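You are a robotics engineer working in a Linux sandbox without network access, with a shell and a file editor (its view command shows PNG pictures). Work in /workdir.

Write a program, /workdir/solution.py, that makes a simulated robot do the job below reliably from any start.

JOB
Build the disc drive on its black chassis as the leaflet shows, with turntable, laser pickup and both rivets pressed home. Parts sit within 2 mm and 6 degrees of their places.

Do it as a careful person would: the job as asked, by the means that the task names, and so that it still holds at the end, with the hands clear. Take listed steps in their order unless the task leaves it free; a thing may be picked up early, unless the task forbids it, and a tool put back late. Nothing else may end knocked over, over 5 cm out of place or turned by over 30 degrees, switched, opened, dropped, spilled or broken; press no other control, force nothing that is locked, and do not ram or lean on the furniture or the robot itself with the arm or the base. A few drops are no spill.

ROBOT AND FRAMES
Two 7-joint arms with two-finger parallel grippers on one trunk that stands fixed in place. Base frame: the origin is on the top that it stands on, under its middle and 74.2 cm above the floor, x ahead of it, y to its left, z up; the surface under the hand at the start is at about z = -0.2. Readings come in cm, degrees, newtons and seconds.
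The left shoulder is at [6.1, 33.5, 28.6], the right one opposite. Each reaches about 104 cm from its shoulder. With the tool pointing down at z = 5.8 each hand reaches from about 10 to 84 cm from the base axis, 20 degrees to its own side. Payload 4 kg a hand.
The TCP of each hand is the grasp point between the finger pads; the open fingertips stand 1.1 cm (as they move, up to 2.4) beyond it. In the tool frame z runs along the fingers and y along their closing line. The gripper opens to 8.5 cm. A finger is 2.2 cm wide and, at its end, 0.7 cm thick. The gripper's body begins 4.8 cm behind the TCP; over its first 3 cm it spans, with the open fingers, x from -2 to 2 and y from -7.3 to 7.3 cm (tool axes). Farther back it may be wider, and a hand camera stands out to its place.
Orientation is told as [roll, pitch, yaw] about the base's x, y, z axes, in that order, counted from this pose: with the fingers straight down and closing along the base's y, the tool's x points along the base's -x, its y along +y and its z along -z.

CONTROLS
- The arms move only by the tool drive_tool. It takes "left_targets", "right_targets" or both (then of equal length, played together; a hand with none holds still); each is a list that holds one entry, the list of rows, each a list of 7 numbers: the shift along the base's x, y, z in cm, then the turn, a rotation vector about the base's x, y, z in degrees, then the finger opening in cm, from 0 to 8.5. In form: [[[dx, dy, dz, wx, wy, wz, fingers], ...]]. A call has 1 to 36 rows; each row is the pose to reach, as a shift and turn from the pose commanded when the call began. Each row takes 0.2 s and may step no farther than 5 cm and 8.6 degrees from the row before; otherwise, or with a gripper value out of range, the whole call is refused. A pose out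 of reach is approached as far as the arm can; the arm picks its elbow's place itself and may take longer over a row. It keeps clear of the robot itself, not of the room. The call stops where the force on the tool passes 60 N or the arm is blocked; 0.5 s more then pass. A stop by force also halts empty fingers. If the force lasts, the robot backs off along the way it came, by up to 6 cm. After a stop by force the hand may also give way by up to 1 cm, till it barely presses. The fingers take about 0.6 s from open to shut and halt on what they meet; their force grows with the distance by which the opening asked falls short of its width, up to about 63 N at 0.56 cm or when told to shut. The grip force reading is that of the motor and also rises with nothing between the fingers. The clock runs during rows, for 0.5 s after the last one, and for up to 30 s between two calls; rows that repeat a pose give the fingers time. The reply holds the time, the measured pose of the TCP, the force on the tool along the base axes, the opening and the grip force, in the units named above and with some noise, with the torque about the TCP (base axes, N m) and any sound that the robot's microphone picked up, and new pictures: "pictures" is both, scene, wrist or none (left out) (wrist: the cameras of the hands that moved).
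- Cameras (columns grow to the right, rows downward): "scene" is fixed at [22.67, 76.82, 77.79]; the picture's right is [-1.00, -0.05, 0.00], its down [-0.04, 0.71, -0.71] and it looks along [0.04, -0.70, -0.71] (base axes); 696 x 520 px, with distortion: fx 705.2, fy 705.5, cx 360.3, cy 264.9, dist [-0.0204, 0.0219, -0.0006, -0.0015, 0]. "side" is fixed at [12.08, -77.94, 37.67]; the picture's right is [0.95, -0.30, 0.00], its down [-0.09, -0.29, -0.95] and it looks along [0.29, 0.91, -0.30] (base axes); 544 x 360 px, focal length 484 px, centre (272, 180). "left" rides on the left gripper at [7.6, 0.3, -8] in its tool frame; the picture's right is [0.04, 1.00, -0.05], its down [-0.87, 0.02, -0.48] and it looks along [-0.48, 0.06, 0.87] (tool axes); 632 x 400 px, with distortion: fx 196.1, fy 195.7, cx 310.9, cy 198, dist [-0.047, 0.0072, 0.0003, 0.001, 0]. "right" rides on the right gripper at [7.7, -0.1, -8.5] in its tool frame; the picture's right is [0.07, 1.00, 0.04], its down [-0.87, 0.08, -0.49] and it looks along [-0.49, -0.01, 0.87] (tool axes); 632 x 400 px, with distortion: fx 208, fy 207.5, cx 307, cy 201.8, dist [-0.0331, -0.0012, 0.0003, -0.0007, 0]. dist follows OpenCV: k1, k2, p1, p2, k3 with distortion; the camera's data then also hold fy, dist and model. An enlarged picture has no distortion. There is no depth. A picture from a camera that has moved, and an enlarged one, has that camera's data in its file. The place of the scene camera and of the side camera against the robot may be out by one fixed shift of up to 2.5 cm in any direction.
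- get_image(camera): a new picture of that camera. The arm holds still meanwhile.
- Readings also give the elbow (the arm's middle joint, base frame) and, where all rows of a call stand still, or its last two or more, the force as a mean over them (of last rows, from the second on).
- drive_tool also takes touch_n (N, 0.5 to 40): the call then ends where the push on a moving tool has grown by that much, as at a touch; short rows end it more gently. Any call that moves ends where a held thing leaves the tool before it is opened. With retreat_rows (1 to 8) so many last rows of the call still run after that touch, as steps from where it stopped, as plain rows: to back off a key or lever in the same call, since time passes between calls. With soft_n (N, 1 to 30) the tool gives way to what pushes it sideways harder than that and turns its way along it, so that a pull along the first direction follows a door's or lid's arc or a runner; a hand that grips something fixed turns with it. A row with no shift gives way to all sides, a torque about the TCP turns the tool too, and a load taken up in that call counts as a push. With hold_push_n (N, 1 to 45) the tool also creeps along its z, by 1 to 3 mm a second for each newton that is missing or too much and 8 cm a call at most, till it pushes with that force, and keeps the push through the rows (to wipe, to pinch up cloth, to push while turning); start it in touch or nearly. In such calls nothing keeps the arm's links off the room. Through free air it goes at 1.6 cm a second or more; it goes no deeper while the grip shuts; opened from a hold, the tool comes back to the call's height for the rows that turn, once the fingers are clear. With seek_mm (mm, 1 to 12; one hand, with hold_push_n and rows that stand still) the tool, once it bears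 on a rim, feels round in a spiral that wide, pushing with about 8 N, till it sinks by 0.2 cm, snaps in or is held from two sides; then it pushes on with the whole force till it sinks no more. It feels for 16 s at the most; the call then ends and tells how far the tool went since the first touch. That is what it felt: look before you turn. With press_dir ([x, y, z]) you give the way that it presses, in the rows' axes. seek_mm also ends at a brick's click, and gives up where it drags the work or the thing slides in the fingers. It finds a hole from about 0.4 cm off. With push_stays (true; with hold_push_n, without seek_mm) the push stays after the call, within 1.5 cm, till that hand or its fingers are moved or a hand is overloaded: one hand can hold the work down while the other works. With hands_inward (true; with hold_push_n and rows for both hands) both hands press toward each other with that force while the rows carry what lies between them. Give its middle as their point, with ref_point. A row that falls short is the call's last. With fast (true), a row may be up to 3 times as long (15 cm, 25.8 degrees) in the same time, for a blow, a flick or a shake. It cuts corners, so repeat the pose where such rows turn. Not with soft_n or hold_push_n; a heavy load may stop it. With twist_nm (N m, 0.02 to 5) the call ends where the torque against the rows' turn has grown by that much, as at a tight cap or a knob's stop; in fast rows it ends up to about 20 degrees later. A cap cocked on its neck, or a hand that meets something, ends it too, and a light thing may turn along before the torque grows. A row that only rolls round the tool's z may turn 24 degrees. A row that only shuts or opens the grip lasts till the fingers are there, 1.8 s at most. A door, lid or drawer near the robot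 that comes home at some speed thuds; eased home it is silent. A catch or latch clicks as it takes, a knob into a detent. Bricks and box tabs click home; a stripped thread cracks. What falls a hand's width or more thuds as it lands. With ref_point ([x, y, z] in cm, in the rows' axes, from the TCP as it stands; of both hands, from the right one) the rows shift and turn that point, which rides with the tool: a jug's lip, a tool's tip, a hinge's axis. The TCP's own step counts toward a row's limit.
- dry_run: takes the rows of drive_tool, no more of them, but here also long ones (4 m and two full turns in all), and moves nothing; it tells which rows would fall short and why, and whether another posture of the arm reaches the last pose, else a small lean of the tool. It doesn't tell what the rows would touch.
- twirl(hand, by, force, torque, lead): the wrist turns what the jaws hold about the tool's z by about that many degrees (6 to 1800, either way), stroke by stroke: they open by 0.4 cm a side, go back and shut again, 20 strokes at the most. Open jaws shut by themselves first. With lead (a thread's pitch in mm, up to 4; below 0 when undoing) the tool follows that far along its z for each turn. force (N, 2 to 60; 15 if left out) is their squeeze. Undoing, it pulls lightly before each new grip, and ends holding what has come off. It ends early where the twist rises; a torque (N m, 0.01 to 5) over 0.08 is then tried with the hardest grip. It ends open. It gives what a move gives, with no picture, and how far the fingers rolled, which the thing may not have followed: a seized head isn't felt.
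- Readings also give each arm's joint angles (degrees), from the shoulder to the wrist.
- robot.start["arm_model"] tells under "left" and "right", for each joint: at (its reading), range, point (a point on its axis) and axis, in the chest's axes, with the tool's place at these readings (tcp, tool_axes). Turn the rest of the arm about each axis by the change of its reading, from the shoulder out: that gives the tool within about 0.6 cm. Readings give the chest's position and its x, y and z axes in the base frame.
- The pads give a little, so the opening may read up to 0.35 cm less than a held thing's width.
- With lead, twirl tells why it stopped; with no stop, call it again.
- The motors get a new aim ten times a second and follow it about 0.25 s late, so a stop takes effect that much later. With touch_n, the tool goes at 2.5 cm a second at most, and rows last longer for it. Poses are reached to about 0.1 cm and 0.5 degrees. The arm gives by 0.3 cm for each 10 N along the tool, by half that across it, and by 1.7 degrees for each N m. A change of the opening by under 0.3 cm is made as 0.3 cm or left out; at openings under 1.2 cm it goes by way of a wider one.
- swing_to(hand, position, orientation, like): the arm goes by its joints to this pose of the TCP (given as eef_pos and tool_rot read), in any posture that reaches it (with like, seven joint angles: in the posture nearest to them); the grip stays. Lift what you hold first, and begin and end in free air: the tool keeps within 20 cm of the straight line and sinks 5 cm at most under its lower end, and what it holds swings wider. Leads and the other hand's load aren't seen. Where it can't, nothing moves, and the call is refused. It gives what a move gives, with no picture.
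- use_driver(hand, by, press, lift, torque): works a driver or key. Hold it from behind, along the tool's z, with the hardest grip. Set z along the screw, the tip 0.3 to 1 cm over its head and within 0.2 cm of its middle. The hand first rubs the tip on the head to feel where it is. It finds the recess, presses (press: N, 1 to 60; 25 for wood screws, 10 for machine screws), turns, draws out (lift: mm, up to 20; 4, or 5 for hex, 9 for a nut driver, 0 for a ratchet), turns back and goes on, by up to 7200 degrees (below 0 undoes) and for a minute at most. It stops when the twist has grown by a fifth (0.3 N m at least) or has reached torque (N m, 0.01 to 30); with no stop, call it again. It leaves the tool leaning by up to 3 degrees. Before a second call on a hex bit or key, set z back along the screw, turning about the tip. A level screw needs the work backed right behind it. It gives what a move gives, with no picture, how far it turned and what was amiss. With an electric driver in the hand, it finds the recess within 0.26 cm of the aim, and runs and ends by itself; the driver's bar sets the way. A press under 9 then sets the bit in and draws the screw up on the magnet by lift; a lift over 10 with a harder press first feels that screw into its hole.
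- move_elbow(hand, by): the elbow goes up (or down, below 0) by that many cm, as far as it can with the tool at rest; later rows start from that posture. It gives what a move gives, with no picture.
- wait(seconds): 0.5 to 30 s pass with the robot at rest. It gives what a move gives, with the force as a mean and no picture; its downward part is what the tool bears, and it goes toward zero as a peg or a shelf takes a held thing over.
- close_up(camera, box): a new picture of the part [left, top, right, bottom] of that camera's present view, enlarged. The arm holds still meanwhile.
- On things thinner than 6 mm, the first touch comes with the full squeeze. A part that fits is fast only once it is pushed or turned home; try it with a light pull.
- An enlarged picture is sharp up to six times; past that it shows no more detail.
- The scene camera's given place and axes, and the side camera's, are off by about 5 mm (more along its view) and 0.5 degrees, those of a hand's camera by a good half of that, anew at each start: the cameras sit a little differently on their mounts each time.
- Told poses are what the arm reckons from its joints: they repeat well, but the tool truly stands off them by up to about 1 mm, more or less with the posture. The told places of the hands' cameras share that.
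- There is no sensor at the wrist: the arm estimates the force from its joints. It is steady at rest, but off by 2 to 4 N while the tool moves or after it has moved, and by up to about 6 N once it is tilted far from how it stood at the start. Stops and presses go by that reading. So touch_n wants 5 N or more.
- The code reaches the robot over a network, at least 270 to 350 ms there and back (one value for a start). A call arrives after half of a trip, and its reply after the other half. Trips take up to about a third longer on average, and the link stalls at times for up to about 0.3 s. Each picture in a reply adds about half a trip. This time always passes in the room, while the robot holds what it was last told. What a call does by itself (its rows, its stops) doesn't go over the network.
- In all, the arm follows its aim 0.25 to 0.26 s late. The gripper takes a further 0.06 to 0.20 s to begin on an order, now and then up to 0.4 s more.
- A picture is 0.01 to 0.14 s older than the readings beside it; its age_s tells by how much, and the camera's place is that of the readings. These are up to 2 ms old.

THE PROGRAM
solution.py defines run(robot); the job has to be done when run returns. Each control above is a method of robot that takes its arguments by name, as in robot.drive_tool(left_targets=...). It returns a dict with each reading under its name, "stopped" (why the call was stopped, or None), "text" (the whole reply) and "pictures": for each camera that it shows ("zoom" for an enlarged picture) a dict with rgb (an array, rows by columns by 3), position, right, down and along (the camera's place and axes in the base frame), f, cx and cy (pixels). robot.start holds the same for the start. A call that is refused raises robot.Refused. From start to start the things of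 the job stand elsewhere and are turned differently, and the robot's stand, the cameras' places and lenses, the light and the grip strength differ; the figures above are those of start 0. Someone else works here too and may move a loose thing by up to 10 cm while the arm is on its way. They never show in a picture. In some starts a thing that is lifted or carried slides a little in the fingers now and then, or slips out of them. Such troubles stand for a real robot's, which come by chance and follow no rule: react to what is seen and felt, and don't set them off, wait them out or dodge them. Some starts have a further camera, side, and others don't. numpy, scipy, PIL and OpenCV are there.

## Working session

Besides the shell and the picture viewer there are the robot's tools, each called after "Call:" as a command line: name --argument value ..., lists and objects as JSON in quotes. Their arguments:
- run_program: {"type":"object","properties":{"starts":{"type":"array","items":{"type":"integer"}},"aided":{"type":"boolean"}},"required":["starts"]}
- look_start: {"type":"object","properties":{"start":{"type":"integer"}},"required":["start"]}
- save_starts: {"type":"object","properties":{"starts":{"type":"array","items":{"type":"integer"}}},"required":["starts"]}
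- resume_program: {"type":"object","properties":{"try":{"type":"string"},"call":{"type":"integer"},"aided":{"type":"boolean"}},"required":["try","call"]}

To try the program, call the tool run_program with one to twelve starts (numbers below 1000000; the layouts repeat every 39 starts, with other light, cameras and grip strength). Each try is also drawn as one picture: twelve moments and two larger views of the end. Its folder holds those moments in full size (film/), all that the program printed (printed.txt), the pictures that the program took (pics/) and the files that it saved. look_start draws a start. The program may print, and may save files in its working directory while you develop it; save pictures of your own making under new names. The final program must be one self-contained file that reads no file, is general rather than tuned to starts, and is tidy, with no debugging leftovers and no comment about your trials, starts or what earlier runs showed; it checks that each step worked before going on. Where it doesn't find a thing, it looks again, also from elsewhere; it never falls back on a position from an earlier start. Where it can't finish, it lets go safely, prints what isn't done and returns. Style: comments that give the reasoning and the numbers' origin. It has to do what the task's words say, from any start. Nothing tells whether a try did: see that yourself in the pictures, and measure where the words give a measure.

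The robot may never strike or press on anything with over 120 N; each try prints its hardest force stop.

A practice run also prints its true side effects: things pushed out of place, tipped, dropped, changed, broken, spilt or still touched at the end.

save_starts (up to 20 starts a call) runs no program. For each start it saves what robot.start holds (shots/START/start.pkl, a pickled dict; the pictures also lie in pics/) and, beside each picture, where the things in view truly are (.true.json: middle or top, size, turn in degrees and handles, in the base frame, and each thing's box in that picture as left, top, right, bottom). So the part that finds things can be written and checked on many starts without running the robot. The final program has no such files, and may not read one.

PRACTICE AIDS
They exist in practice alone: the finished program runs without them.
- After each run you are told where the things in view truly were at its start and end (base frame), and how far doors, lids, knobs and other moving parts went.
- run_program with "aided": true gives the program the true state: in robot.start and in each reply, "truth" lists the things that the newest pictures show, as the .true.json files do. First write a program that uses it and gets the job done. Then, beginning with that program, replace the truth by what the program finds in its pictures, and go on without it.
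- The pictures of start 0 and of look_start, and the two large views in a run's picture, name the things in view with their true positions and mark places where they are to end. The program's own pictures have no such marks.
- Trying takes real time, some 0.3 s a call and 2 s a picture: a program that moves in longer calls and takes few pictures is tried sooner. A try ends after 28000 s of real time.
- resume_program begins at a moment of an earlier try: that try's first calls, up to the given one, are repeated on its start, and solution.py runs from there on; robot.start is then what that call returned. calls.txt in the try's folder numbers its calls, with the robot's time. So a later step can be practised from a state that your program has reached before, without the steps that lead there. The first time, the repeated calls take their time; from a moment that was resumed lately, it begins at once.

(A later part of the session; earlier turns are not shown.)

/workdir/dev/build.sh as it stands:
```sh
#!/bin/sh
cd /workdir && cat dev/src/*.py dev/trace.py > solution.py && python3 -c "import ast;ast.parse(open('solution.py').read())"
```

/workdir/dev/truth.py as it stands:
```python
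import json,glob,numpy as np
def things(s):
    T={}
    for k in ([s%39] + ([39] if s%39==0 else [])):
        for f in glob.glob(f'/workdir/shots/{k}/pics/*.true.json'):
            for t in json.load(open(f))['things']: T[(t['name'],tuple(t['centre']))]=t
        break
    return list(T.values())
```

```bash
cd /workdir && grep -hE "^(asked|down|load|behold|half|hole|chassis)|heard" runs/029_start122/log.txt runs/030*/log.txt | cut -c1-200; (OMP_NUM_THREADS=1 timeout 560 python3 dev/plantest.py 'gear|pulley|damper|frame|turnt|pickup|bridge|clamper' $(seq 0 19) > /tmp/p1.txt 2>&1 & OMP_NUM_THREADS=1 timeout 560 python3 dev/plantest.py 'gear|pulley|damper|frame|turnt|pickup|bridge|clamper' $(seq 20 38) > /tmp/p2.txt 2>&1; wait); cat /tmp/p1.txt /tmp/p2.txt | wc -l; cat /tmp/p1.txt /tmp/p2.txt | grep -E "NONE|FAILED|Error" | cut -c1-400; sh dev/build.sh
```

```text
chassis 0.55 78.82 [-0.02, -0.01, -0.03, 0.05, 0.03, 0.05]
hole 0.97 38.66 [-0.0, -0.02, 0.01] 31.35
half 0.03 0.88 0.55
asked 0.59 8.4
down [0.01, 0.03, 0.59, 0.06, -0.15, 0.02] entry 1.24 lift 0.52
load 8.4
load 2.9
behold 0.65 0.95 18.66 [0.0, 0.0, 0.46, 1.29, 0.22, -0.0]
chassis 0.59 107.15 [0.02, 0.04, 0.01, 0.0, -0.04, 0.2]
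hole 0.97 36.48 [0.01, 0.01, -0.0] 34.11
half 0.04 0.79 0.14
asked 0.74 6.0
asked 0.49 6.3
down [0.03, -0.08, 0.49, -0.31, -0.07, -0.15] entry 1.26 lift 0.53
load 6.3
load 1.1
behold 0.71 0.92 20.35 [-0.0, -0.0, 0.59, -0.71, -0.01, 0.0]
37
24 [33.4 -4. ] gear l c6 l0/0 s14 | gear r c6 l0/0 s21 | pull r c4 l0/0 s22 | damp r c5 l0/0 s15 | damp Sr r c12 l30/30 s11 | damp r c5 l0/0 s8 | damp r c6 l0/0 s5 | fram r c8 l0/0 s12 | turn r c10 l27/0 s16 | pick NONE at [ -0.74 -16.36   0.24] | brid l c8 l0/0 s26 | clam l c5 l0/0 s22 26s
```

```bash
cd /workdir && dev/seg 016_start102 'laser pickup 0' 'clamp bridge' 190 | head -30; cat /tmp/p1.txt /tmp/p2.txt | grep -oE "^[0-9]+ |[a-z]{4} (N |S[lr] )+[lr] c[0-9]+ l[0-9/]+" | tr '\n' ';' | fold -w 200; python3 - <<'E'
exec(open('dev/lib.py').read())
for t in things(24):
    if t['name'] in('laser pickup','push rivet','drive chassis','disc turntable','disc clamper'): print({k:v for k,v in t.items() if k not in('box','handles')})
E
```

```text
== laser pickup 0
i(0.61 0.6 98.88) i(0.7 0.67 313.73) lies [18.42 -2.05 0.84] 25.61 -0.01
plan True 6.44 right 20.06 15.1 0.08 #360
before grip 0.76 0.79 163.87 [0.04 0.01 0 -0.02 0.04 0.19]
  #365 r [17.75 -1.75 2.74] [19.9 1.2 -135.5] F [-0.5 1 0.9] w 3.28 0  
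gripped 2.22 2.24 34.3
h(0.7 [-0.03 -0.03 0 -0.040.07) h(0.75 [-0.06 -0.04 -0.02 -0.231.7) h(0.8 [0 0 0 0-0.01) h(0.81 [0 0 0.01 00) h(0.81 [-0.03 0 0 0.030.22)   #377 r [33.52 -8.07 6.42] [0.1 -15.3 175.5] F [0.8
down [0.04 -0.02 0.04 0.15 -0.01 -0.1] entry 0.55 lift 0.08
behold 0.75 0.73 152.98 [0 0.01 0.02 -1.27 0.26 0.77] #379
  #384 r [33.13 -8.06 7.38] [0 -0.3 -94.5] F [0.1 0.5 1.1] w 1.44 0.1 TOUCH 
touched [0.01 -0.01 0.2 -0.25 -0.08 -0.02]
  #385 r PUSH [33.12 -8.08 7.34] [0.2 -0.2 -94.5] F [-0.4 0 11.7] w 1.44 0.2  
  #386 r PUSH [33.11 -8.11 7.31] [0.5 0 -94.6] F [1.3 -0.3 22.3] w 1.44 0.4  
  #387 r PUSH [33.07 -8.09 7.2] [0.6 0 -94.6] F [1.8 -1.3 33.5] w 1.48 2.2  {'heard': 'snap'}
pressed [-0.05 -0.04 0.02 0 -0.7 -0.12] 32
behold 0.75 0.76 172.82 [0.01 0 -0.13 -0.6 0.33 0.31] #389
0 ;1 ;pick Sl l c7 l0/0;2 ;3 ;damp Sr r c5 l0/0;4 ;5 ;6 ;7 ;8 ;9 ;10 ;11 ;damp Sr l c15 l30/30;12 ;14 ;15 ;16 ;17 ;18 ;20 ;21 ;22 ;damp Sr r c6 l15/15;23 ;pick Sl l c6 l0/0;24 ;damp Sr r c12 l30/30;25
 ;26 ;27 ;28 ;29 ;damp Sl l c11 l30/30;30 ;damp Sr r c4 l0/0;damp Sr Sr r c4 l0/0;31 ;32 ;33 ;34 ;damp Sl l c24 l36/30;35 ;36 ;turn Sl l c8 l15/15;brid Sl l c8 l15/15;37 ;38 ;damp Sl r c14 l60/0;{'name': 'disc clamper', 'centre': [15.4, -11.9, 0.5], 'size': [3.1, 3.1, 1.9], 'yaw': -27.0, 'tilt': 0, 'foot_top_z': [-0.4, 1.4]}
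{'name': 'laser pickup', 'centre': [18.4, -2.0, 0.9], 'size': [2.2, 2.8, 1.3], 'yaw': -46.0, 'tilt': 24, 'foot_top_z': [-0.4, 2.2]}
{'name': 'disc turntable', 'centre': [26.6, -31.1, 0.7], 'size': [2.6, 2.6, 1.2], 'yaw': -35.0, 'tilt': 27, 'foot_top_z': [-0.7, 2.0]}
{'name': 'push rivet', 'centre': [32.7, 22.2, 1.0], 'size': [1.2, 1.2, 2.1], 'yaw': -115.0, 'tilt': 90, 'foot_top_z': [0.4, 1.6]}
{'name': 'push rivet', 'centre': [28.0, 25.7, 0.1], 'size': [1.2, 1.2, 2.1], 'yaw': -56.0, 'tilt': 90, 'foot_top_z': [-0.7, 1.0]}
{'name': 'drive chassis', 'centre': [33.4, -4.0, 3.2], 'size': [20.7, 13.5, 5.6], 'yaw': -95.0, 'tilt': 0, 'foot_top_z': [0.4, 5.9]}
```

Call:
run_program --starts '[171,172,173,174,177,178,180,181,182,183,184,165]'

```text
start 171: the program ran to its end; ended at 810 s after 452 calls; force stops 0; side effects: none; picture: runs/031_start171/film.png
truly, at the start (base frame, cm): rubber damper middle [22.1, -3.6, 1.5], turned -102.0 degrees; rubber damper middle [31.9, 25.6, 1.5], turned 148.0 degrees; rubber damper middle [21.4, 14.1, 1.5], turned 26.0 degrees; rubber damper middle [30.3, 14.6, 1.5], turned 106.0 degrees; motor frame middle [45.9, -20.6, 1.7], turned -109.0 degrees; large gear middle [42.4, 26.9, 1.7], turned -97.0 degrees; double gear middle [45.6, 17.0, 2.0], turned -170.0 degrees; belt pulley middle [34.6, 20.9, 1.9], turned 4.0 degrees; clamp bridge middle [26.6, -21.4, 1.3], turned -175.0 degrees; disc clamper middle [25.4, -31.6, 1.8], turned 99.0 degrees; laser pickup middle [51.8, -23.3, 1.5], turned 153.0 degrees; disc turntable middle [34.8, -26.9, 1.4], turned -120.0 degrees; push rivet middle [46.0, 30.7, 1.4], turned 67.0 degrees; push rivet middle [18.4, 15.4, 1.4], turned -67.0 degrees; disc drive leaflet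 middle [61.6, 1.6, 12.4], turned -85.0 degrees; drive chassis middle [35.8, -0.5, 3.9], turned -84.0 degrees
truly, at the end (base frame, cm): rubber damper middle [37.7, 1.7, 2.7], turned -146.0 degrees; rubber damper middle [33.5, 1.2, 2.7], turned -146.0 degrees; rubber damper middle [34.5, -8.6, 2.7], turned 27.0 degrees; rubber damper middle [38.7, -8.2, 2.7], turned 112.0 degrees; motor frame middle [36.1, -3.5, 4.5], turned -84.0 degrees; large gear middle [31.5, 5.8, 3.0], turned -115.0 degrees; double gear middle [34.6, 7.4, 3.3], turned -135.0 degrees; belt pulley middle [37.6, 6.4, 4.1], turned 9.0 degrees; clamp bridge middle [35.8, -0.5, 7.1], turned -84.0 degrees; disc clamper middle [35.7, -0.5, 7.3], turned 106.0 degrees; laser pickup middle [36.3, -5.2, 5.2], turned -84.0 degrees; disc turntable middle [35.8, -0.5, 5.3], turned -133.0 degrees; push rivet middle [30.2, -1.0, 6.8], turned -157.0 degrees; push rivet middle [41.3, 0.1, 6.8], turned -126.0 degrees; white signal lead middle [38.0, -64.6, 0.3]; yellow signal plug middle [43.3, -71.4, 0.3], turned 77.0 degrees
Trying again: the large gear isn't where it was.
The drive is built.

start 172: the program ran to its end; ended at 873 s after 484 calls; force stops 0; side effects: none; picture: runs/031_start172/film.png
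truly, at the start (base frame, cm): rubber damper middle [17.2, 13.5, 1.3], turned -172.0 degrees; rubber damper middle [24.9, 29.3, 1.3], turned -70.0 degrees; rubber damper middle [21.7, 26.9, 1.3], turned -95.0 degrees; rubber damper middle [26.8, 17.3, 1.3], turned -108.0 degrees; motor frame middle [42.1, -20.6, 1.5], turned 67.0 degrees; large gear middle [40.5, 27.3, 1.6], turned -50.0 degrees; double gear middle [38.0, 15.9, 1.8], turned 78.0 degrees; belt pulley middle [33.0, 21.7, 1.7], turned -145.0 degrees; clamp bridge middle [24.6, -20.2, 1.1], turned 41.0 degrees; disc clamper middle [21.9, -1.7, 1.6], turned -39.0 degrees; laser pickup middle [40.5, -29.2, 1.3], turned -115.0 degrees; disc turntable middle [29.6, -31.0, 0.9], turned 74.0 degrees; push rivet middle [14.8, -0.9, 0.3], turned 179.0 degrees; push rivet middle [18.1, 32.5, 0.3], turned 160.0 degrees; drive chassis middle [33.3, 0.2, 3.7], turned -87.0 degrees; disc drive leaflet middle [59.5, 3.1, 12.8], turned -86.0 degrees
truly, at the end (base frame, cm): rubber damper middle [35.3, 2.2, 2.5], turned -122.0 degrees; rubber damper middle [31.1, 2.0, 2.5], turned -107.0 degrees; rubber damper middle [31.6, -7.5, 2.5], turned -94.0 degrees; rubber damper middle [35.8, -7.3, 2.5], turned -112.0 degrees; motor frame middle [33.5, -2.6, 4.2], turned -87.0 degrees; large gear middle [29.5, 6.5, 2.8], turned -81.0 degrees; double gear middle [32.6, 7.9, 3.1], turned 82.0 degrees; belt pulley middle [35.4, 6.8, 3.8], turned -142.0 degrees; clamp bridge middle [33.3, 0.2, 6.7], turned 93.0 degrees; disc clamper middle [33.3, 0.2, 6.9], turned 34.0 degrees; laser pickup middle [33.6, -4.3, 4.9], turned -87.0 degrees; disc turntable middle [33.4, 0.3, 5.0], turned 158.0 degrees; push rivet middle [38.7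, 0.5, 6.4], turned 33.0 degrees; push rivet middle [27.9, -0.1, 6.4], turned -20.0 degrees; yellow signal plug middle [40.7, -67.4, 0.2], turned 63.0 degrees; yellow signal plug middle [41.0, -71.7, 0.2], turned 60.0 degrees
Trying again: the motor frame doesn't show between the fingers.
The drive is built.

start 173: the program ran to its end; ended at 905 s after 516 calls; force stops 0; side effects: none; picture: runs/031_start173/film.png
truly, at the start (base frame, cm): rubber damper middle [22.5, 9.1, 1.0], turned -56.0 degrees; rubber damper middle [19.8, 5.0, 1.0], turned 58.0 degrees; rubber damper middle [32.2, 5.5, 1.0], turned -172.0 degrees; rubber damper middle [32.8, 22.0, 0.2], turned 177.0 degrees; motor frame middle [39.7, -30.4, 1.2], turned 159.0 degrees; large gear middle [42.5, 19.5, 1.3], turned 133.0 degrees; double gear middle [36.5, 14.5, 1.5], turned 64.0 degrees; belt pulley middle [45.4, 7.8, 1.4], turned -74.0 degrees; clamp bridge middle [21.3, -30.5, 0.9], turned -2.0 degrees; disc clamper middle [29.5, -33.7, 1.3], turned -77.0 degrees; laser pickup middle [28.2, -25.9, 1.0], turned 92.0 degrees; disc turntable middle [35.5, -41.3, 0.8], turned 145.0 degrees; push rivet middle [17.0, -5.1, 0.4], turned -168.0 degrees; push rivet middle [19.9, -14.8, 1.0], turned 81.0 degrees; disc drive leaflet middle [60.2, -10.2, 12.0], turned -91.0 degrees; drive chassis middle [33.7, -10.2, 3.4], turned -93.0 degrees
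truly, at the end (base frame, cm): rubber damper middle [31.8, -8.3, 2.3], turned -41.0 degrees; rubber damper middle [35.9, -8.4, 2.3], turned -9.0 degrees; rubber damper middle [35.4, -18.1, 2.3], turned -165.0 degrees; rubber damper middle [31.3, -17.9, 2.3], turned -154.0 degrees; motor frame middle [33.6, -13.2, 4.0], turned -93.0 degrees; large gear middle [30.5, -3.5, 2.5], turned 127.0 degrees; double gear middle [33.8, -2.5, 2.8], turned 39.0 degrees; belt pulley middle [36.5, -3.9, 3.6], turned -89.0 degrees; clamp bridge middle [33.7, -10.2, 6.5], turned 87.0 degrees; disc clamper middle [33.7, -10.3, 6.7], turned -146.0 degrees; laser pickup middle [33.5, -14.9, 4.7], turned -93.0 degrees; disc turntable middle [33.7, -10.3, 4.8], turned -160.0 degrees; push rivet middle [28.3, -9.9, 6.2], turned -172.0 degrees; push rivet middle [39.2, -10.5, 6.2], turned 60.0 degrees; small disc player middle [52.9, -65.8, 2.7], turned -93.0 degrees; white signal plug middle [39.8, -68.9, -0.1], turned 95.0 degrees
Trying again: the rear rivet isn't where it was.
The drive is built.

start 174: the program ran to its end; ended at 823 s after 476 calls; force stops 0; side effects: none; picture: runs/031_start174/film.png
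truly, at the start (base frame, cm): rubber damper middle [37.0, 28.9, 0.3], turned 143.0 degrees; rubber damper middle [18.3, 6.0, 0.3], turned -72.0 degrees; rubber damper middle [25.0, 16.5, 1.2], turned 129.0 degrees; rubber damper middle [30.4, 28.6, 0.3], turned -86.0 degrees; motor frame middle [44.4, -19.6, 1.4], turned 29.0 degrees; large gear middle [44.2, 30.0, 1.0], turned -174.0 degrees; double gear middle [37.7, 22.7, 1.7], turned -127.0 degrees; belt pulley middle [45.9, 17.7, 1.6], turned -111.0 degrees; clamp bridge middle [27.4, -23.5, 1.1], turned -177.0 degrees; disc clamper middle [21.8, -12.6, 1.5], turned 13.0 degrees; laser pickup middle [24.9, -4.5, 1.2], turned -23.0 degrees; disc turntable middle [37.1, -25.2, 1.2], turned 106.0 degrees; push rivet middle [18.2, 11.2, 0.3], turned 96.0 degrees; push rivet middle [27.1, 27.9, 0.3], turned -49.0 degrees; drive chassis middle [36.2, -1.9, 3.5], turned -84.0 degrees; teal job board middle [35.2, -2.0, 0.9], turned -84.0 degrees
truly, at the end (base frame, cm): rubber damper middle [34.1, -0.4, 2.4], turned 82.0 degrees; rubber damper middle [38.0, 0.0, 2.4], turned -21.0 degrees; rubber damper middle [38.9, -9.0, 2.4], turned 134.0 degrees; rubber damper middle [35.0, -9.4, 2.4], turned -86.0 degrees; motor frame middle [36.5, -4.7, 4.0], turned -84.0 degrees; large gear middle [32.3, 3.9, 2.6], turned -172.0 degrees; double gear middle [35.2, 5.3, 2.9], turned -131.0 degrees; belt pulley middle [37.9, 4.4, 3.6], turned -106.0 degrees; clamp bridge middle [36.2, -1.9, 6.4], turned 95.0 degrees; disc clamper middle [36.2, -2.0, 6.6], turned 95.0 degrees; laser pickup middle [36.7, -6.2, 4.7], turned -85.0 degrees; disc turntable middle [36.3, -1.9, 4.7], turned 80.0 degrees; push rivet middle [41.3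, -1.4, 6.1], turned 136.0 degrees; push rivet middle [31.1, -2.4, 6.1], turned 98.0 degrees; yellow signal lead middle [34.3, -62.2, 0.0]; yellow signal plug middle [45.8, -64.1, 0.2], turned 56.0 degrees
The drive is built.

start 177: the program ran to its end; ended at 759 s after 435 calls; force stops 0; side effects: none; picture: runs/031_start177/film.png
truly, at the start (base frame, cm): rubber damper middle [21.2, 26.2, 0.9], turned 5.0 degrees; rubber damper middle [44.8, 28.4, 0.9], turned -92.0 degrees; rubber damper middle [21.5, 14.0, 0.9], turned 133.0 degrees; rubber damper middle [17.9, 20.4, 0.9], turned -68.0 degrees; motor frame middle [42.6, -22.3, 1.1], turned -170.0 degrees; large gear middle [35.7, 25.8, 1.2], turned -119.0 degrees; double gear middle [33.6, 14.8, 1.5], turned 121.0 degrees; belt pulley middle [41.7, 17.9, 1.4], turned 21.0 degrees; clamp bridge middle [27.3, -24.7, 0.8], turned 176.0 degrees; disc clamper middle [24.1, -10.0, 1.3], turned -90.0 degrees; laser pickup middle [33.6, -23.8, 0.9], turned -161.0 degrees; disc turntable middle [36.8, -32.6, 0.9], turned 12.0 degrees; push rivet middle [22.1, -6.9, 0.9], turned -62.0 degrees; push rivet middle [16.5, 17.0, 0.9], turned 58.0 degrees; disc drive leaflet middle [62.3, 2.2, 13.4], turned -83.0 degrees; drive chassis middle [35.9, -2.7, 3.4], turned -84.0 degrees
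truly, at the end (base frame, cm): rubber damper middle [33.5, -1.1, 2.2], turned -50.0 degrees; rubber damper middle [37.9, -0.6, 2.2], turned -139.0 degrees; rubber damper middle [38.9, -10.4, 2.2], turned 139.0 degrees; rubber damper middle [34.7, -10.9, 2.2], turned -66.0 degrees; motor frame middle [36.3, -5.8, 4.0], turned -84.0 degrees; large gear middle [31.5, 3.5, 2.5], turned -114.0 degrees; double gear middle [34.7, 5.1, 2.8], turned 113.0 degrees; belt pulley middle [37.6, 4.2, 3.6], turned 15.0 degrees; clamp bridge middle [35.9, -2.7, 6.6], turned 96.0 degrees; disc clamper middle [35.8, -2.7, 6.8], turned -13.0 degrees; laser pickup middle [36.5, -7.5, 4.7], turned -84.0 degrees; disc turntable middle [36.0, -2.8, 4.8], turned 25.0 degrees; push rivet middle [41.5, -2.1, 6.3], turned 127.0 degrees; push rivet middle [30.3, -3.4, 6.3], turned 164.0 degrees; yellow signal lead middle [36.6, -68.8, -0.6]; yellow signal plug middle [47.5, -67.7, -0.2], turned 72.0 degrees
The drive is built.

start 178: the program ran to its end; ended at 802 s after 453 calls; force stops 0; side effects: none; picture: runs/031_start178/film.png
truly, at the start (base frame, cm): rubber damper middle [33.2, 9.6, 0.9], turned -145.0 degrees; rubber damper middle [41.1, 23.6, 0.0], turned 177.0 degrees; rubber damper middle [22.4, 13.2, 0.9], turned -113.0 degrees; rubber damper middle [53.2, 16.8, 0.1], turned 88.0 degrees; motor frame middle [41.6, -27.0, 1.1], turned -67.0 degrees; large gear middle [48.7, 22.1, 1.2], turned 69.0 degrees; double gear middle [47.4, -1.5, 1.4], turned 67.0 degrees; belt pulley middle [29.7, 17.1, 1.3], turned 97.0 degrees; clamp bridge middle [24.6, -26.6, 0.8], turned 173.0 degrees; disc clamper middle [47.0, 11.8, 1.2], turned 168.0 degrees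; laser pickup middle [30.8, -28.0, 0.9], turned -65.0 degrees; disc turntable middle [34.2, -35.4, 0.9], turned 15.0 degrees; push rivet middle [24.4, 17.0, 0.9], turned 130.0 degrees; push rivet middle [34.3, -22.1, 0.9], turned -80.0 degrees; drive chassis middle [35.8, -7.1, 3.3], turned -93.0 degrees; teal job board middle [34.8, -7.0, 0.6], turned -93.0 degrees
truly, at the end (base frame, cm): rubber damper middle [38.0, -5.4, 2.2], turned -95.0 degrees; rubber damper middle [33.9, -5.1, 2.2], turned 105.0 degrees; rubber damper middle [37.4, -14.9, 2.2], turned -118.0 degrees; rubber damper middle [33.3, -14.6, 2.2], turned 39.0 degrees; motor frame middle [35.7, -10.0, 3.8], turned -93.0 degrees; large gear middle [32.6, -0.5, 2.4], turned 63.0 degrees; double gear middle [35.9, 0.5, 2.7], turned 65.0 degrees; belt pulley middle [38.5, -0.9, 3.4], turned 103.0 degrees; clamp bridge middle [35.8, -7.1, 6.3], turned 87.0 degrees; disc clamper middle [35.8, -7.2, 6.5], turned -141.0 degrees; laser pickup middle [35.6, -11.7, 4.5], turned -93.0 degrees; disc turntable middle [35.8, -7.1, 4.6], turned 23.0 degrees; push rivet middle [30.4, -6.8, 6.0], turned 94.0 degrees; push rivet middle [41.1, -7.4, 6.0], turned 130.0 degrees; white signal plug middle [37.0, -63.5, -0.2], turned 113.0 degrees; white signal plug middle [35.7, -70.6, -0.2], turned 103.0 degrees
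The drive is built.

start 180: the program ran to its end; ended at 1208 s after 568 calls; force stops 0; side effects: none; picture: runs/031_start180/film.png
truly, at the start (base frame, cm): rubber damper middle [24.8, 19.2, 1.0], turned 88.0 degrees; rubber damper middle [29.5, 24.5, 0.3], turned -3.0 degrees; rubber damper middle [21.4, 14.3, 1.0], turned -150.0 degrees; rubber damper middle [18.0, 20.5, 0.2], turned 80.0 degrees; motor frame middle [39.8, -27.0, 1.2], turned -138.0 degrees; large gear middle [50.6, 23.0, 0.4], turned 157.0 degrees; double gear middle [32.4, 15.1, 1.5], turned 53.0 degrees; belt pulley middle [46.1, 0.7, 1.4], turned 159.0 degrees; clamp bridge middle [21.0, -18.9, 0.9], turned -2.0 degrees; disc clamper middle [15.5, -11.9, 0.5], turned -27.0 degrees; laser pickup middle [18.4, -2.0, 0.9], turned -46.0 degrees; disc turntable middle [26.6, -31.2, 0.7], turned -36.0 degrees; push rivet middle [32.6, 22.1, 1.0], turned -92.0 degrees; push rivet middle [27.5, 24.9, 0.6], turned 21.0 degrees; drive chassis middle [33.4, -3.9, 3.2], turned -95.0 degrees; teal job board middle [32.5, -3.9, 0.8], turned -95.0 degrees
truly, at the end (base frame, cm): rubber damper middle [35.4, -2.4, 2.1], turned 154.0 degrees; rubber damper middle [29.5, 24.5, 0.3], turned -3.0 degrees; rubber damper middle [21.4, 14.3, 1.0], turned -150.0 degrees; rubber damper middle [18.0, 20.5, 0.2], turned 80.0 degrees; motor frame middle [39.8, -26.9, 1.2], turned -138.0 degrees; large gear middle [30.8, 2.0, 2.4], turned 157.0 degrees; double gear middle [33.7, 2.9, 2.6], turned 25.0 degrees; belt pulley middle [36.0, 1.6, 3.3], turned 133.0 degrees; clamp bridge middle [21.0, -18.9, 0.9], turned -2.0 degrees; disc clamper middle [15.5, -11.9, 0.5], turned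 -27.0 degrees; laser pickup middle [18.4, -2.0, 0.9], turned -46.0 degrees; disc turntable middle [26.6, -31.2, 0.7], turned -36.0 degrees; push rivet middle [32.6, 22.1, 1.0], turned -92.0 degrees; push rivet middle [27.5, 24.9, 0.6], turned 21.0 degrees; small disc player middle [51.2, -60.0, 3.0], turned -95.0 degrees; white signal plug middle [37.5, -69.1, 0.1], turned 78.0 degrees
Trying again: the front blue damper is nowhere to be seen.
Trying again: the fingers can't get at the front blue damper.
Trying again: the front blue damper is nowhere to be seen.
Trying again: the front blue damper is nowhere to be seen.
Trying again: the fingers can't get at the front blue damper.
Trying again: the fingers can't get at the front blue damper.
Trying again: the fingers can't get at the front blue damper.
Trying again: the fingers can't get at the front blue damper.
Trying again: the fingers can't get at the front blue damper.
Trying again: the fingers can't get at the front blue damper.
Trying again: the fingers can't get at the front blue damper.
Stopped: the front blue damper couldn't be fitted.
Not done: front blue damper, rear orange damper, front orange damper, motor frame, turntable, laser pickup, clamp bridge, disc clamper, rear rivet, front rivet.

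start 181: the program ran to its end; ended at 833 s after 461 calls; force stops 0; side effects: none; picture: runs/031_start181/film.png
truly, at the start (base frame, cm): rubber damper middle [29.6, 31.0, 1.0], turned 30.0 degrees; rubber damper middle [18.0, 0.1, 1.0], turned 157.0 degrees; rubber damper middle [22.5, 30.5, 1.0], turned 99.0 degrees; rubber damper middle [33.0, 28.3, 1.0], turned 119.0 degrees; motor frame middle [37.6, -20.4, 1.2], turned 138.0 degrees; large gear middle [40.1, 27.6, 1.2], turned 55.0 degrees; double gear middle [32.4, 18.7, 1.5], turned -167.0 degrees; belt pulley middle [43.5, 11.8, 1.4], turned 47.0 degrees; clamp bridge middle [20.1, -16.9, 0.8], turned -176.0 degrees; disc clamper middle [14.1, -10.1, 1.3], turned 7.0 degrees; laser pickup middle [15.1, -2.3, 1.0], turned 88.0 degrees; disc turntable middle [24.0, -26.9, 0.9], turned -96.0 degrees; push rivet middle [15.1, 17.3, 0.9], turned 143.0 degrees; push rivet middle [29.0, -17.9, 0.9], turned -48.0 degrees; disc drive leaflet middle [57.6, 2.4, 13.5], turned -91.0 degrees; drive chassis middle [31.1, 3.3, 3.4], turned -92.0 degrees
truly, at the end (base frame, cm): rubber damper middle [29.0, 5.3, 2.3], turned 34.0 degrees; rubber damper middle [33.3, 5.1, 2.3], turned 136.0 degrees; rubber damper middle [28.8, -4.5, 2.3], turned 95.0 degrees; rubber damper middle [33.0, -4.6, 2.3], turned 115.0 degrees; motor frame middle [31.1, 0.3, 4.0], turned -92.0 degrees; large gear middle [27.7, 10.0, 2.5], turned 52.0 degrees; double gear middle [31.0, 11.2, 2.8], turned -166.0 degrees; belt pulley middle [33.8, 9.8, 3.6], turned 67.0 degrees; clamp bridge middle [31.1, 3.3, 6.6], turned -92.0 degrees; disc clamper middle [31.1, 3.4, 6.7], turned 15.0 degrees; laser pickup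 middle [31.0, -1.4, 4.7], turned -92.0 degrees; disc turntable middle [31.1, 3.3, 4.8], turned -112.0 degrees; push rivet middle [25.6, 3.5, 6.2], turned -147.0 degrees; push rivet middle [36.6, 3.1, 6.3], turned 107.0 degrees; yellow signal plug middle [38.2, -70.8, -0.2], turned 89.0 degrees; yellow signal plug middle [34.2, -61.1, -0.2], turned 135.0 degrees
The drive is built.

start 182: the program ran to its end; ended at 854 s after 481 calls; force stops 0; side effects: none; picture: runs/031_start182/film.png
truly, at the start (base frame, cm): rubber damper middle [26.3, -18.6, 0.9], turned -91.0 degrees; rubber damper middle [34.2, 4.9, 0.9], turned 177.0 degrees; rubber damper middle [23.9, 3.9, 0.9], turned -108.0 degrees; rubber damper middle [35.8, 10.4, 0.9], turned -118.0 degrees; motor frame middle [41.0, -42.9, 1.1], turned 38.0 degrees; large gear middle [50.8, 12.3, 0.3], turned -67.0 degrees; double gear middle [46.3, -20.3, 1.4], turned 69.0 degrees; belt pulley middle [24.8, -25.2, 1.3], turned -125.0 degrees; clamp bridge middle [26.0, -35.4, 0.8], turned 166.0 degrees; disc clamper middle [47.7, -7.2, 1.2], turned -64.0 degrees; laser pickup middle [18.3, -26.2, 0.5], turned 134.0 degrees; disc turntable middle [34.1, -37.6, 0.9], turned -58.0 degrees; push rivet middle [19.2, -11.0, 0.0], turned 129.0 degrees; push rivet middle [27.8, 3.7, 0.9], turned 173.0 degrees; green signal plug middle [42.2, -61.2, -0.1], turned 105.0 degrees; disc drive leaflet middle [62.6, -19.1, 13.6], turned -95.0 degrees
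truly, at the end (base frame, cm): rubber damper middle [37.8, -15.8, 2.1], turned -124.0 degrees; rubber damper middle [34.0, -15.6, 2.1], turned -103.0 degrees; rubber damper middle [37.3, -24.7, 2.1], turned -85.0 degrees; rubber damper middle [33.5, -24.5, 2.1], turned -111.0 degrees; motor frame middle [35.6, -20.2, 3.6], turned -93.0 degrees; large gear middle [32.9, -11.3, 2.3], turned -66.0 degrees; double gear middle [35.9, -10.3, 2.6], turned 89.0 degrees; belt pulley middle [38.4, -11.6, 3.3], turned -124.0 degrees; clamp bridge middle [35.9, -17.4, 6.0], turned 87.0 degrees; disc clamper middle [35.8, -17.4, 6.1], turned -14.0 degrees; laser pickup middle [35.5, -21.7, 4.3], turned -93.0 degrees; disc turntable middle [35.8, -17.5, 4.3], turned -28.0 degrees; push rivet middle [40.8, -17.7, 5.7], turned 54.0 degrees; push rivet middle [30.8, -17.2, 5.8], turned 38.0 degrees; green signal plug middle [37.6, -65.5, -0.1], turned 142.0 degrees; green signal plug middle [42.2, -61.2, -0.1], turned 105.0 degrees
Trying again: the turntable isn't where it was.
The drive is built.

start 183: the program ran to its end; ended at 776 s after 429 calls; force stops 0; side effects: none; picture: runs/031_start183/film.png
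truly, at the start (base frame, cm): rubber damper middle [29.0, 24.0, 1.1], turned 134.0 degrees; rubber damper middle [33.9, 23.9, 1.1], turned 69.0 degrees; rubber damper middle [18.7, 26.4, 0.3], turned -5.0 degrees; rubber damper middle [22.0, -7.3, 1.1], turned -99.0 degrees; motor frame middle [42.8, -18.7, 1.3], turned -140.0 degrees; large gear middle [46.2, 29.7, 0.5], turned -168.0 degrees; double gear middle [46.5, 7.2, 1.6], turned -1.0 degrees; belt pulley middle [42.3, 20.6, 1.5], turned -98.0 degrees; clamp bridge middle [28.2, -20.4, 1.0], turned -176.0 degrees; disc clamper middle [22.7, 11.0, 1.4], turned 162.0 degrees; laser pickup middle [41.6, -31.7, 0.3], turned -143.0 degrees; disc turntable middle [34.0, -25.6, 1.1], turned 74.0 degrees; push rivet middle [26.9, -13.3, 1.1], turned -1.0 degrees; push rivet middle [17.2, 3.7, 0.2], turned 117.0 degrees; disc drive leaflet middle [61.6, -1.1, 12.0], turned -83.0 degrees; drive chassis middle [35.4, -1.3, 3.3], turned -84.0 degrees
truly, at the end (base frame, cm): rubber damper middle [33.4, 0.2, 2.2], turned 76.0 degrees; rubber damper middle [37.1, 0.5, 2.2], turned 143.0 degrees; rubber damper middle [34.3, -8.5, 2.2], turned 7.0 degrees; rubber damper middle [38.0, -8.1, 2.2], turned -102.0 degrees; motor frame middle [35.7, -4.0, 3.7], turned -84.0 degrees; large gear middle [31.6, 4.1, 2.5], turned -168.0 degrees; double gear middle [34.3, 5.5, 2.7], turned 18.0 degrees; belt pulley middle [36.9, 4.7, 3.4], turned -94.0 degrees; clamp bridge middle [35.4, -1.4, 6.1], turned 96.0 degrees; disc clamper middle [35.4, -1.4, 6.2], turned 139.0 degrees; laser pickup middle [35.9, -5.5, 4.4], turned -84.0 degrees; disc turntable middle [35.4, -1.4, 4.5], turned 69.0 degrees; push rivet middle [40.2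, -0.8, 5.8], turned -112.0 degrees; push rivet middle [30.5, -1.9, 5.8], turned -153.0 degrees; yellow signal lead middle [36.4, -67.2, -0.2]; white signal lead middle [36.3, -57.5, -0.2]
The drive is built.

start 184: the program ran to its end; ended at 802 s after 454 calls; force stops 0; side effects: none; picture: runs/031_start184/film.png
truly, at the start (base frame, cm): rubber damper middle [31.9, 22.3, 0.8], turned 93.0 degrees; rubber damper middle [35.0, 22.5, 0.8], turned 95.0 degrees; rubber damper middle [36.4, 25.7, 0.8], turned 99.0 degrees; rubber damper middle [31.4, 25.9, 0.8], turned 122.0 degrees; motor frame middle [45.9, -20.9, 1.0], turned -100.0 degrees; large gear middle [49.0, 23.1, 1.1], turned 103.0 degrees; double gear middle [49.1, 12.8, 1.3], turned -47.0 degrees; belt pulley middle [29.7, 16.0, 1.2], turned -164.0 degrees; clamp bridge middle [25.6, -20.1, 0.6], turned -177.0 degrees; disc clamper middle [36.2, 17.8, 1.1], turned -139.0 degrees; laser pickup middle [31.6, -21.3, 0.8], turned -126.0 degrees; disc turntable middle [33.4, -29.5, 0.7], turned -124.0 degrees; push rivet middle [19.5, -16.4, 0.2], turned 151.0 degrees; push rivet middle [18.1, 4.2, -0.2], turned -122.0 degrees; disc drive leaflet middle [62.2, -1.4, 12.0], turned -90.0 degrees; drive chassis middle [36.3, -1.5, 3.2], turned -90.0 degrees
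truly, at the end (base frame, cm): rubber damper middle [34.2, 0.3, 2.0], turned 61.0 degrees; rubber damper middle [38.4, 0.3, 2.0], turned 113.0 degrees; rubber damper middle [38.4, -9.2, 2.0], turned 97.0 degrees; rubber damper middle [34.3, -9.2, 2.0], turned 116.0 degrees; motor frame middle [36.3, -4.5, 3.7], turned -90.0 degrees; large gear middle [32.7, 4.9, 2.3], turned 110.0 degrees; double gear middle [35.9, 6.1, 2.6], turned -47.0 degrees; belt pulley middle [38.6, 4.9, 3.3], turned -164.0 degrees; clamp bridge middle [36.3, -1.5, 6.2], turned -90.0 degrees; disc clamper middle [36.2, -1.6, 6.4], turned 160.0 degrees; laser pickup middle [36.3, -6.1, 4.4], turned -90.0 degrees; disc turntable middle [36.3, -1.6, 4.5], turned -127.0 degrees; push rivet middle [30.9, -1.6, 5.9], turned -153.0 degrees; push rivet middle [41.7, -1.5, 5.9], turned -105.0 degrees; yellow signal plug middle [43.1, -67.6, -0.3], turned 93.0 degrees; white signal plug middle [44.5, -65.3, -0.3], turned 93.0 degrees
Trying again: the laser pickup isn't where it was.
The drive is built.

start 165: the program ran to its end; ended at 839 s after 461 calls; force stops 0; side effects: none; picture: runs/031_start165/film.png
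truly, at the start (base frame, cm): rubber damper middle [27.8, 17.5, 1.3], turned -167.0 degrees; rubber damper middle [17.8, 11.6, 0.3], turned 72.0 degrees; rubber damper middle [17.3, 19.5, 0.3], turned -18.0 degrees; rubber damper middle [26.4, 24.5, 1.3], turned -150.0 degrees; motor frame middle [44.5, -19.6, 1.5], turned 74.0 degrees; large gear middle [39.5, 30.0, 1.1], turned 122.0 degrees; double gear middle [31.9, 21.6, 1.8], turned -86.0 degrees; belt pulley middle [46.7, 14.5, 1.7], turned -85.0 degrees; clamp bridge middle [27.2, -20.5, 1.1], turned 175.0 degrees; disc clamper middle [22.8, 13.7, 1.6], turned 6.0 degrees; laser pickup middle [21.4, -33.1, 0.8], turned -9.0 degrees; disc turntable middle [38.2, -26.6, 1.2], turned -180.0 degrees; push rivet middle [25.1, 1.5, 1.2], turned 28.0 degrees; push rivet middle [20.2, -24.1, 0.3], turned -112.0 degrees; drive chassis middle [35.9, -1.3, 3.6], turned -85.0 degrees; teal job board middle [34.9, -1.3, 1.0], turned -85.0 degrees
truly, at the end (base frame, cm): rubber damper middle [37.8, 0.7, 2.5], turned -82.0 degrees; rubber damper middle [33.7, 0.4, 2.5], turned 72.0 degrees; rubber damper middle [34.5, -8.8, 2.5], turned -17.0 degrees; rubber damper middle [38.6, -8.5, 2.5], turned -134.0 degrees; motor frame middle [36.1, -4.1, 4.1], turned -85.0 degrees; large gear middle [32.0, 4.7, 2.7], turned 119.0 degrees; double gear middle [35.0, 6.2, 3.0], turned -87.0 degrees; belt pulley middle [37.7, 5.2, 3.7], turned -82.0 degrees; clamp bridge middle [35.9, -1.3, 6.5], turned 95.0 degrees; disc clamper middle [35.9, -1.2, 6.7], turned -14.0 degrees; laser pickup middle [36.3, -5.7, 4.8], turned -86.0 degrees; disc turntable middle [35.9, -1.2, 4.8], turned -139.0 degrees; push rivet middle [41.1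, -0.8, 6.2], turned 131.0 degrees; push rivet middle [30.7, -1.7, 6.2], turned -144.0 degrees; yellow signal lead middle [32.7, -69.1, -0.1]; yellow signal plug middle [46.6, -62.5, 0.2], turned 98.0 degrees
The drive is built.
```

```bash
cd /workdir && cp -r dev/src dev/src_031; for r in runs/031_*; do echo -n "$(basename $r) snaps $(grep -c "'snap'" $r/log.txt) other: $(grep heard $r/log.txt | grep -v snap | wc -l); "; done; echo; dev/riv 031 | sed 's/F[-0-9.]*,, //g'; grep -vE "^  #" runs/031_start180/log.txt | awk '/^==/{c++} c==0 || c>=4' | cut -c1-220 | head -90
```

```text
031_start165 snaps 4 other: 0; 031_start171 snaps 4 other: 0; 031_start172 snaps 4 other: 0; 031_start173 snaps 4 other: 0; 031_start174 snaps 4 other: 0; 031_start177 snaps 4 other: 0; 031_start178 snaps 4 other: 0; 031_start180 snaps 0 other: 0; 031_start181 snaps 4 other: 0; 031_start182 snaps 4 other: 0; 031_start183 snaps 4 other: 0; 031_start184 snaps 4 other: 0; 
165: | r0 Sr3/12 Ir10/77 d0.32 b0.65/0.43 H b0.67/-0.06 | f0 Sl6/6 Il14/71 d0.51 b0.74/0.5 H b0.43/0.02 
171: | r0 Sl13/12 Il53/35 d0.7 b0.57/0.66 H b0.73/-0.07 | f0 Il10/77 d0.24 b0.66/0.06 H b0.72/-0.01 
172: | r0 Il19/72 d0.57 b0.8/0.65 H b0.77/-0.01 | f0 Sr9/6 Ir18/71 d0.49 b0.68/0.54 H b0.76/-0.07 
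173: | r0 Il29/59 T#402 | r1 Il22/65 d0.58 b0.76/0.61 H b0.67/0.07 | f0 Sl21/0 Il51/36 d0.78 b0.69/0.81 H b0.56/-0.12 
174: | r0 Sl17/0 Ir15/78 d0.55 b0.67/0.51 H b0.72/0.02 | f0 Sr0/0 Ir16/71 d0.56 b0.71/0.5 H b0.73/-0.06 
177: | r0 Ir11/77 d0.63 b0.7/0.65 H b0.69/-0.07 | f0 Ir65/23 d0.67 b0.7/0.74 H b0.58/-0.05 
178: | r0 Ir9/78 d0.57 b0.68/0.52 H b0.68/-0.03 | f0 Ir10/78 d0.4 b0.73/0.39 H b0.68/-0.03 
180: 
181: | r0 Ir22/65 d0.6 b0.68/0.65 H b0.71/0.03 | f0 Il19/71 d0.64 b0.77/0.6 H b0.72/0.03 
182: | r0 Sl14/6 Il7/77 d0.39 b0.73/0.39 H b0.65/-0.09 | f0 Il15/71 d0.57 b0.69/0.63 H b0.68/-0.08 
183: | r0 Il13/78 d0.63 b0.81/0.51 H b0.75/-0.05 | f0 Il11/78 d0.57 b0.78/0.46 H b0.7/0.02 
184: | r0 Sl11/12 Il18/72 d0.66 b0.68/0.64 H b0.67/0.01 | f0 Sl16/12 Il12/78 d0.46 b0.67/0.43 H b0.71/-0.03 
lay_out [33.46, -3.93, 0.6] -94.63 0.92 [0.0, 0.0, 0.0, -0.0, -0.0, 0.0] [1.0, 1.0, 1.0]
calibration [0.19, -0.86, 0.28, -0.41, 0.86, 0.29, 0.53, -0.38, 0.64, 0.9, 0.5, -0.16, -1.13, -0.01, -0.13, -1.58, -0.21, -0.68, 0.28, 1.47, -0.82, 0.3, -0.59, 0.53, -0.79, 0.07, -0.02, -0.55, 0.51, -0.28, 0.12, 0.55, 0.
lay_out [33.48, -3.9, 0.18] -94.59 0.93 [-0.12, -0.09, 0.17, -0.04, 0.12, 0.12] [1.02, 1.03, 1.0]
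calibration [0.34, -0.72, -0.09, -1.44, 1.47, 0.06, 0.03, 1.1, 0.46, 0.93, 0.29, -0.18, -0.74, 0.11, -0.21, 0.64, 0.15, 0.64, 0.33, -0.41, -0.15, 0.12, -1.0, -0.51, -0.5, -0.13, 0.02, 0.42, 0.79, 0.39, -0.45, -1.07, 1.37
lay_out [33.48, -3.9, 0.18] -94.59 0.93 [0.32, 0.11, -0.27, 0.13, 0.47, -0.05] [1.02, 1.02, 1.0]
leaflet True [-0.08, 18.18, -0.9] 0.98
scan [43.61, 22.38, 0.18] (14, False) 28s [('large gear', [50.7, 23.0, 0.2]), ('double gear', [32.3, 15.0, 1.3]), ('rear rivet', [32.6, 22.0, 0.8])]
scan [22.68, 24.06, 0.18] (14, False) 24s [('rear blue damper', [24.7, 19.4, 0.9]), ('rear orange damper', [21.3, 14.3, 0.9]), ('front orange damper', [17.8, 20.6, 0.1]), ('front rivet', [27.5, 25.0, 0.4])]
scan [21.24, 6.11, 0.18] (14, False) 19s [('laser pickup', [18.5, -2.0, 1.4])]
scan [42.17, 4.43, 0.18] (14, False) 7s [('belt pulley', [46.6, 0.9, 0.4])]
scan [40.73, -13.51, 0.18] (14, False) 4s [('motor frame', [39.9, -26.9, 1.1])]
scan [19.8, -11.83, 0.18] (14, False) 3s [('clamp bridge', [20.9, -18.9, 0.8]), ('disc clamper', [15.4, -11.9, 0.3])]
scan [18.36, -29.77, 0.18] (14, False) 2s [('turntable', [26.7, -31.3, 0.4])]
scan [39.29, -31.45, 0.18] (14, False) 1s []
scan [27.61, -39.54, 0.18] (12, True) 1s []
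scan [42.56, -40.74, 0.18] (12, True) 1s []
scan [12.1, -20.24, 0.18] (12, True) 1s []
scan [29.05, -21.6, 0.18] (12, True) 2s []
scan [44.0, -22.8, 0.18] (12, True) 1s []
scan [13.54, -2.3, 0.18] (12, True) 1s []
scan [30.49, -3.66, 0.18] (12, True) 1s []
scan [45.44, -4.86, 0.18] (12, True) 2s []
scan [14.98, 15.65, 0.18] (12, True) 1s []
scan [31.93, 14.28, 0.18] (12, True) 1s []
scan [46.88, 13.08, 0.18] (12, True) 1s []
scan [16.42, 33.59, 0.18] (12, True) 1s []
scan [33.37, 32.23, 0.18] (12, True) 1s []
scan [48.32, 31.03, 0.18] (12, True) 1s []
== rear blue damper 0
inspect 0.85 0.87 59.51
inspect 0.62 0.68 93.4
grounded [0.03, -0.01, 0.01, -0.11, -2.19, -0.0]
lies [24.88, 19.29, 0.83] 0.0 0.84
plan True 4.27 right 0.0 0.16 0.0
before grip 0.73 0.87 95.93 [-0.01, -0.03, 0.03, -0.01, -0.0, 0.0]
gripped 1.49 1.44 2.6
in hand 0.62 0.83 65.43 [0.04, 0.0, 0.01, -0.0, -0.01, -0.0]
in hand 0.63 0.81 69.29 [0.06, -0.0, 0.03, 0.0, -0.72, 0.0]
in hand 0.66 0.77 70.67 [-0.0, -0.0, 0.0, 0.0, -0.0, 0.0]
in hand 0.66 0.78 71.31 [-0.0, 0.0, 0.0, 0.0, 0.0, -0.0]
in hand 0.66 0.76 70.02 [-0.02, -0.0, -0.02, 0.4, 0.32, -0.0]
chassis 0.63 502.89 [-0.02, 0.04, 0.04, -0.02, 0.07, 0.03]
swayed [-0.02, 0.0, 1.58, -0.04, 0.07, 0.08]
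in hand 0.64 0.78 67.11 [-0.0, 0.0, 0.0, 0.0, 0.0, -0.0]
in hand 0.64 0.78 67.09 [-0.0, 0.0, 0.0, -0.0, 0.0, -0.0]
in hand 0.63 0.79 68.58 [-0.0, 0.01, 0.01, 0.5, 0.39, -0.0]
half 0.03 1.58 0.14
asked -0.0 0.7
down [-0.01, -0.07, -0.0, -0.04, 0.07, 0.08] entry 2.09 lift 0.0
load 0.7
behold 0.62 0.76 62.91 [0.0, -0.0, 0.01, -0.38, 0.59, 0.0]
== front blue damper 0
scan [39.29, -31.45, 0.18] (14, False) 9s [('motor frame', [39.8, -27.0, 1.1]), ('turntable', [26.6, -31.1, 0.5])]
scan [18.36, -29.77, 0.18] (14, False) 4s [('clamp bridge', [21.0, -18.9, 0.7])]
scan [19.8, -11.83, 0.18] (14, False) 4s [('laser pickup', [18.4, -2.0, 0.6]), ('disc clamper', [15.4, -11.9, 0.3])]
scan [40.73, -13.51, 0.18] (14, False) 1s []
scan [42.17, 4.43, 0.18] (14, False) 2s []
scan [21.24, 6.11, 0.18] (14, False) 2s [('rear orange damper', [21.4, 14.4, 0.8])]
scan [22.68, 24.06, 0.18] (14, False) 2s [('front orange damper', [17.8, 20.8, 0.2]), ('rear rivet', [32.6, 22.3, 0.7]), ('front rivet', [27.5, 25.1, 0.4])]
scan [43.61, 22.38, 0.18] (14, False) 1s []
scan [48.32, 31.03, 0.18] (12, True) 1s []
scan [33.37, 32.23, 0.18] (12, True) 2s []
scan [16.42, 33.59, 0.18] (12, True) 1s []
scan [46.88, 13.08, 0.18] (12, True) 1s []
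scan [31.93, 14.28, 0.18] (12, True) 1s []
scan [14.98, 15.65, 0.18] (12, True) 1s []
scan [45.44, -4.86, 0.18] (12, True) 1s []
scan [30.49, -3.66, 0.18] (12, True) 1s []
scan [44.0, -22.8, 0.18] (12, True) 1s []
scan [29.05, -21.6, 0.18] (12, True) 1s []
scan [12.1, -20.24, 0.18] (12, True) 1s []
scan [42.56, -40.74, 0.18] (12, True) 1s []
scan [27.61, -39.54, 0.18] (12, True) 1s []
TROUBLE the front blue damper is nowhere to be seen
== front blue damper 1
scan [39.29, -31.45, 0.18] (14, False) 6s [('motor frame', [39.9, -26.9, 1.1]), ('turntable', [26.7, -31.2, 0.5])]
scan [18.36, -29.77, 0.18] (14, False) 3s [('clamp bridge', [21.2, -19.0, 0.8])]
scan [19.8, -11.83, 0.18] (14, False) 5s [('laser pickup', [18.5, -2.1, 0.5]), ('disc clamper', [15.5, -12.0, 0.3])]
scan [40.73, -13.51, 0.18] (14, False) 1s []
scan [42.17, 4.43, 0.18] (14, False) 1s []
scan [21.24, 6.11, 0.18] (14, False) 1s [('rear orange damper', [21.5, 14.4, 0.8])]
scan [22.68, 24.06, 0.18] (14, False) 2s [('front blue damper', [29.6, 24.6, 0.1]), ('front orange damper', [18.0, 20.6, 0.0]), ('rear rivet', [32.8, 22.2, 0.7]), ('front rivet', [27.7, 25.0, 0.4])]
inspect 0.58 0.63 29.09
inspect 0.58 0.68 89.02
grounded [-0.02, 0.02, -0.07, -0.02, 0.0, -0.29]
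lies [29.56, 24.6, 0.11] 87.22 0.0
TROUBLE the fingers can't get at the front blue damper
== front blue damper 2
scan [39.29, -31.45, 0.18] (14, False) 14s [('motor frame', [39.8, -27.0, 1.1]), ('turntable', [26.6, -31.1, 0.5])]
scan [18.36, -29.77, 0.18] (14, False) 3s [('clamp bridge', [21.0, -18.9, 0.8])]
```

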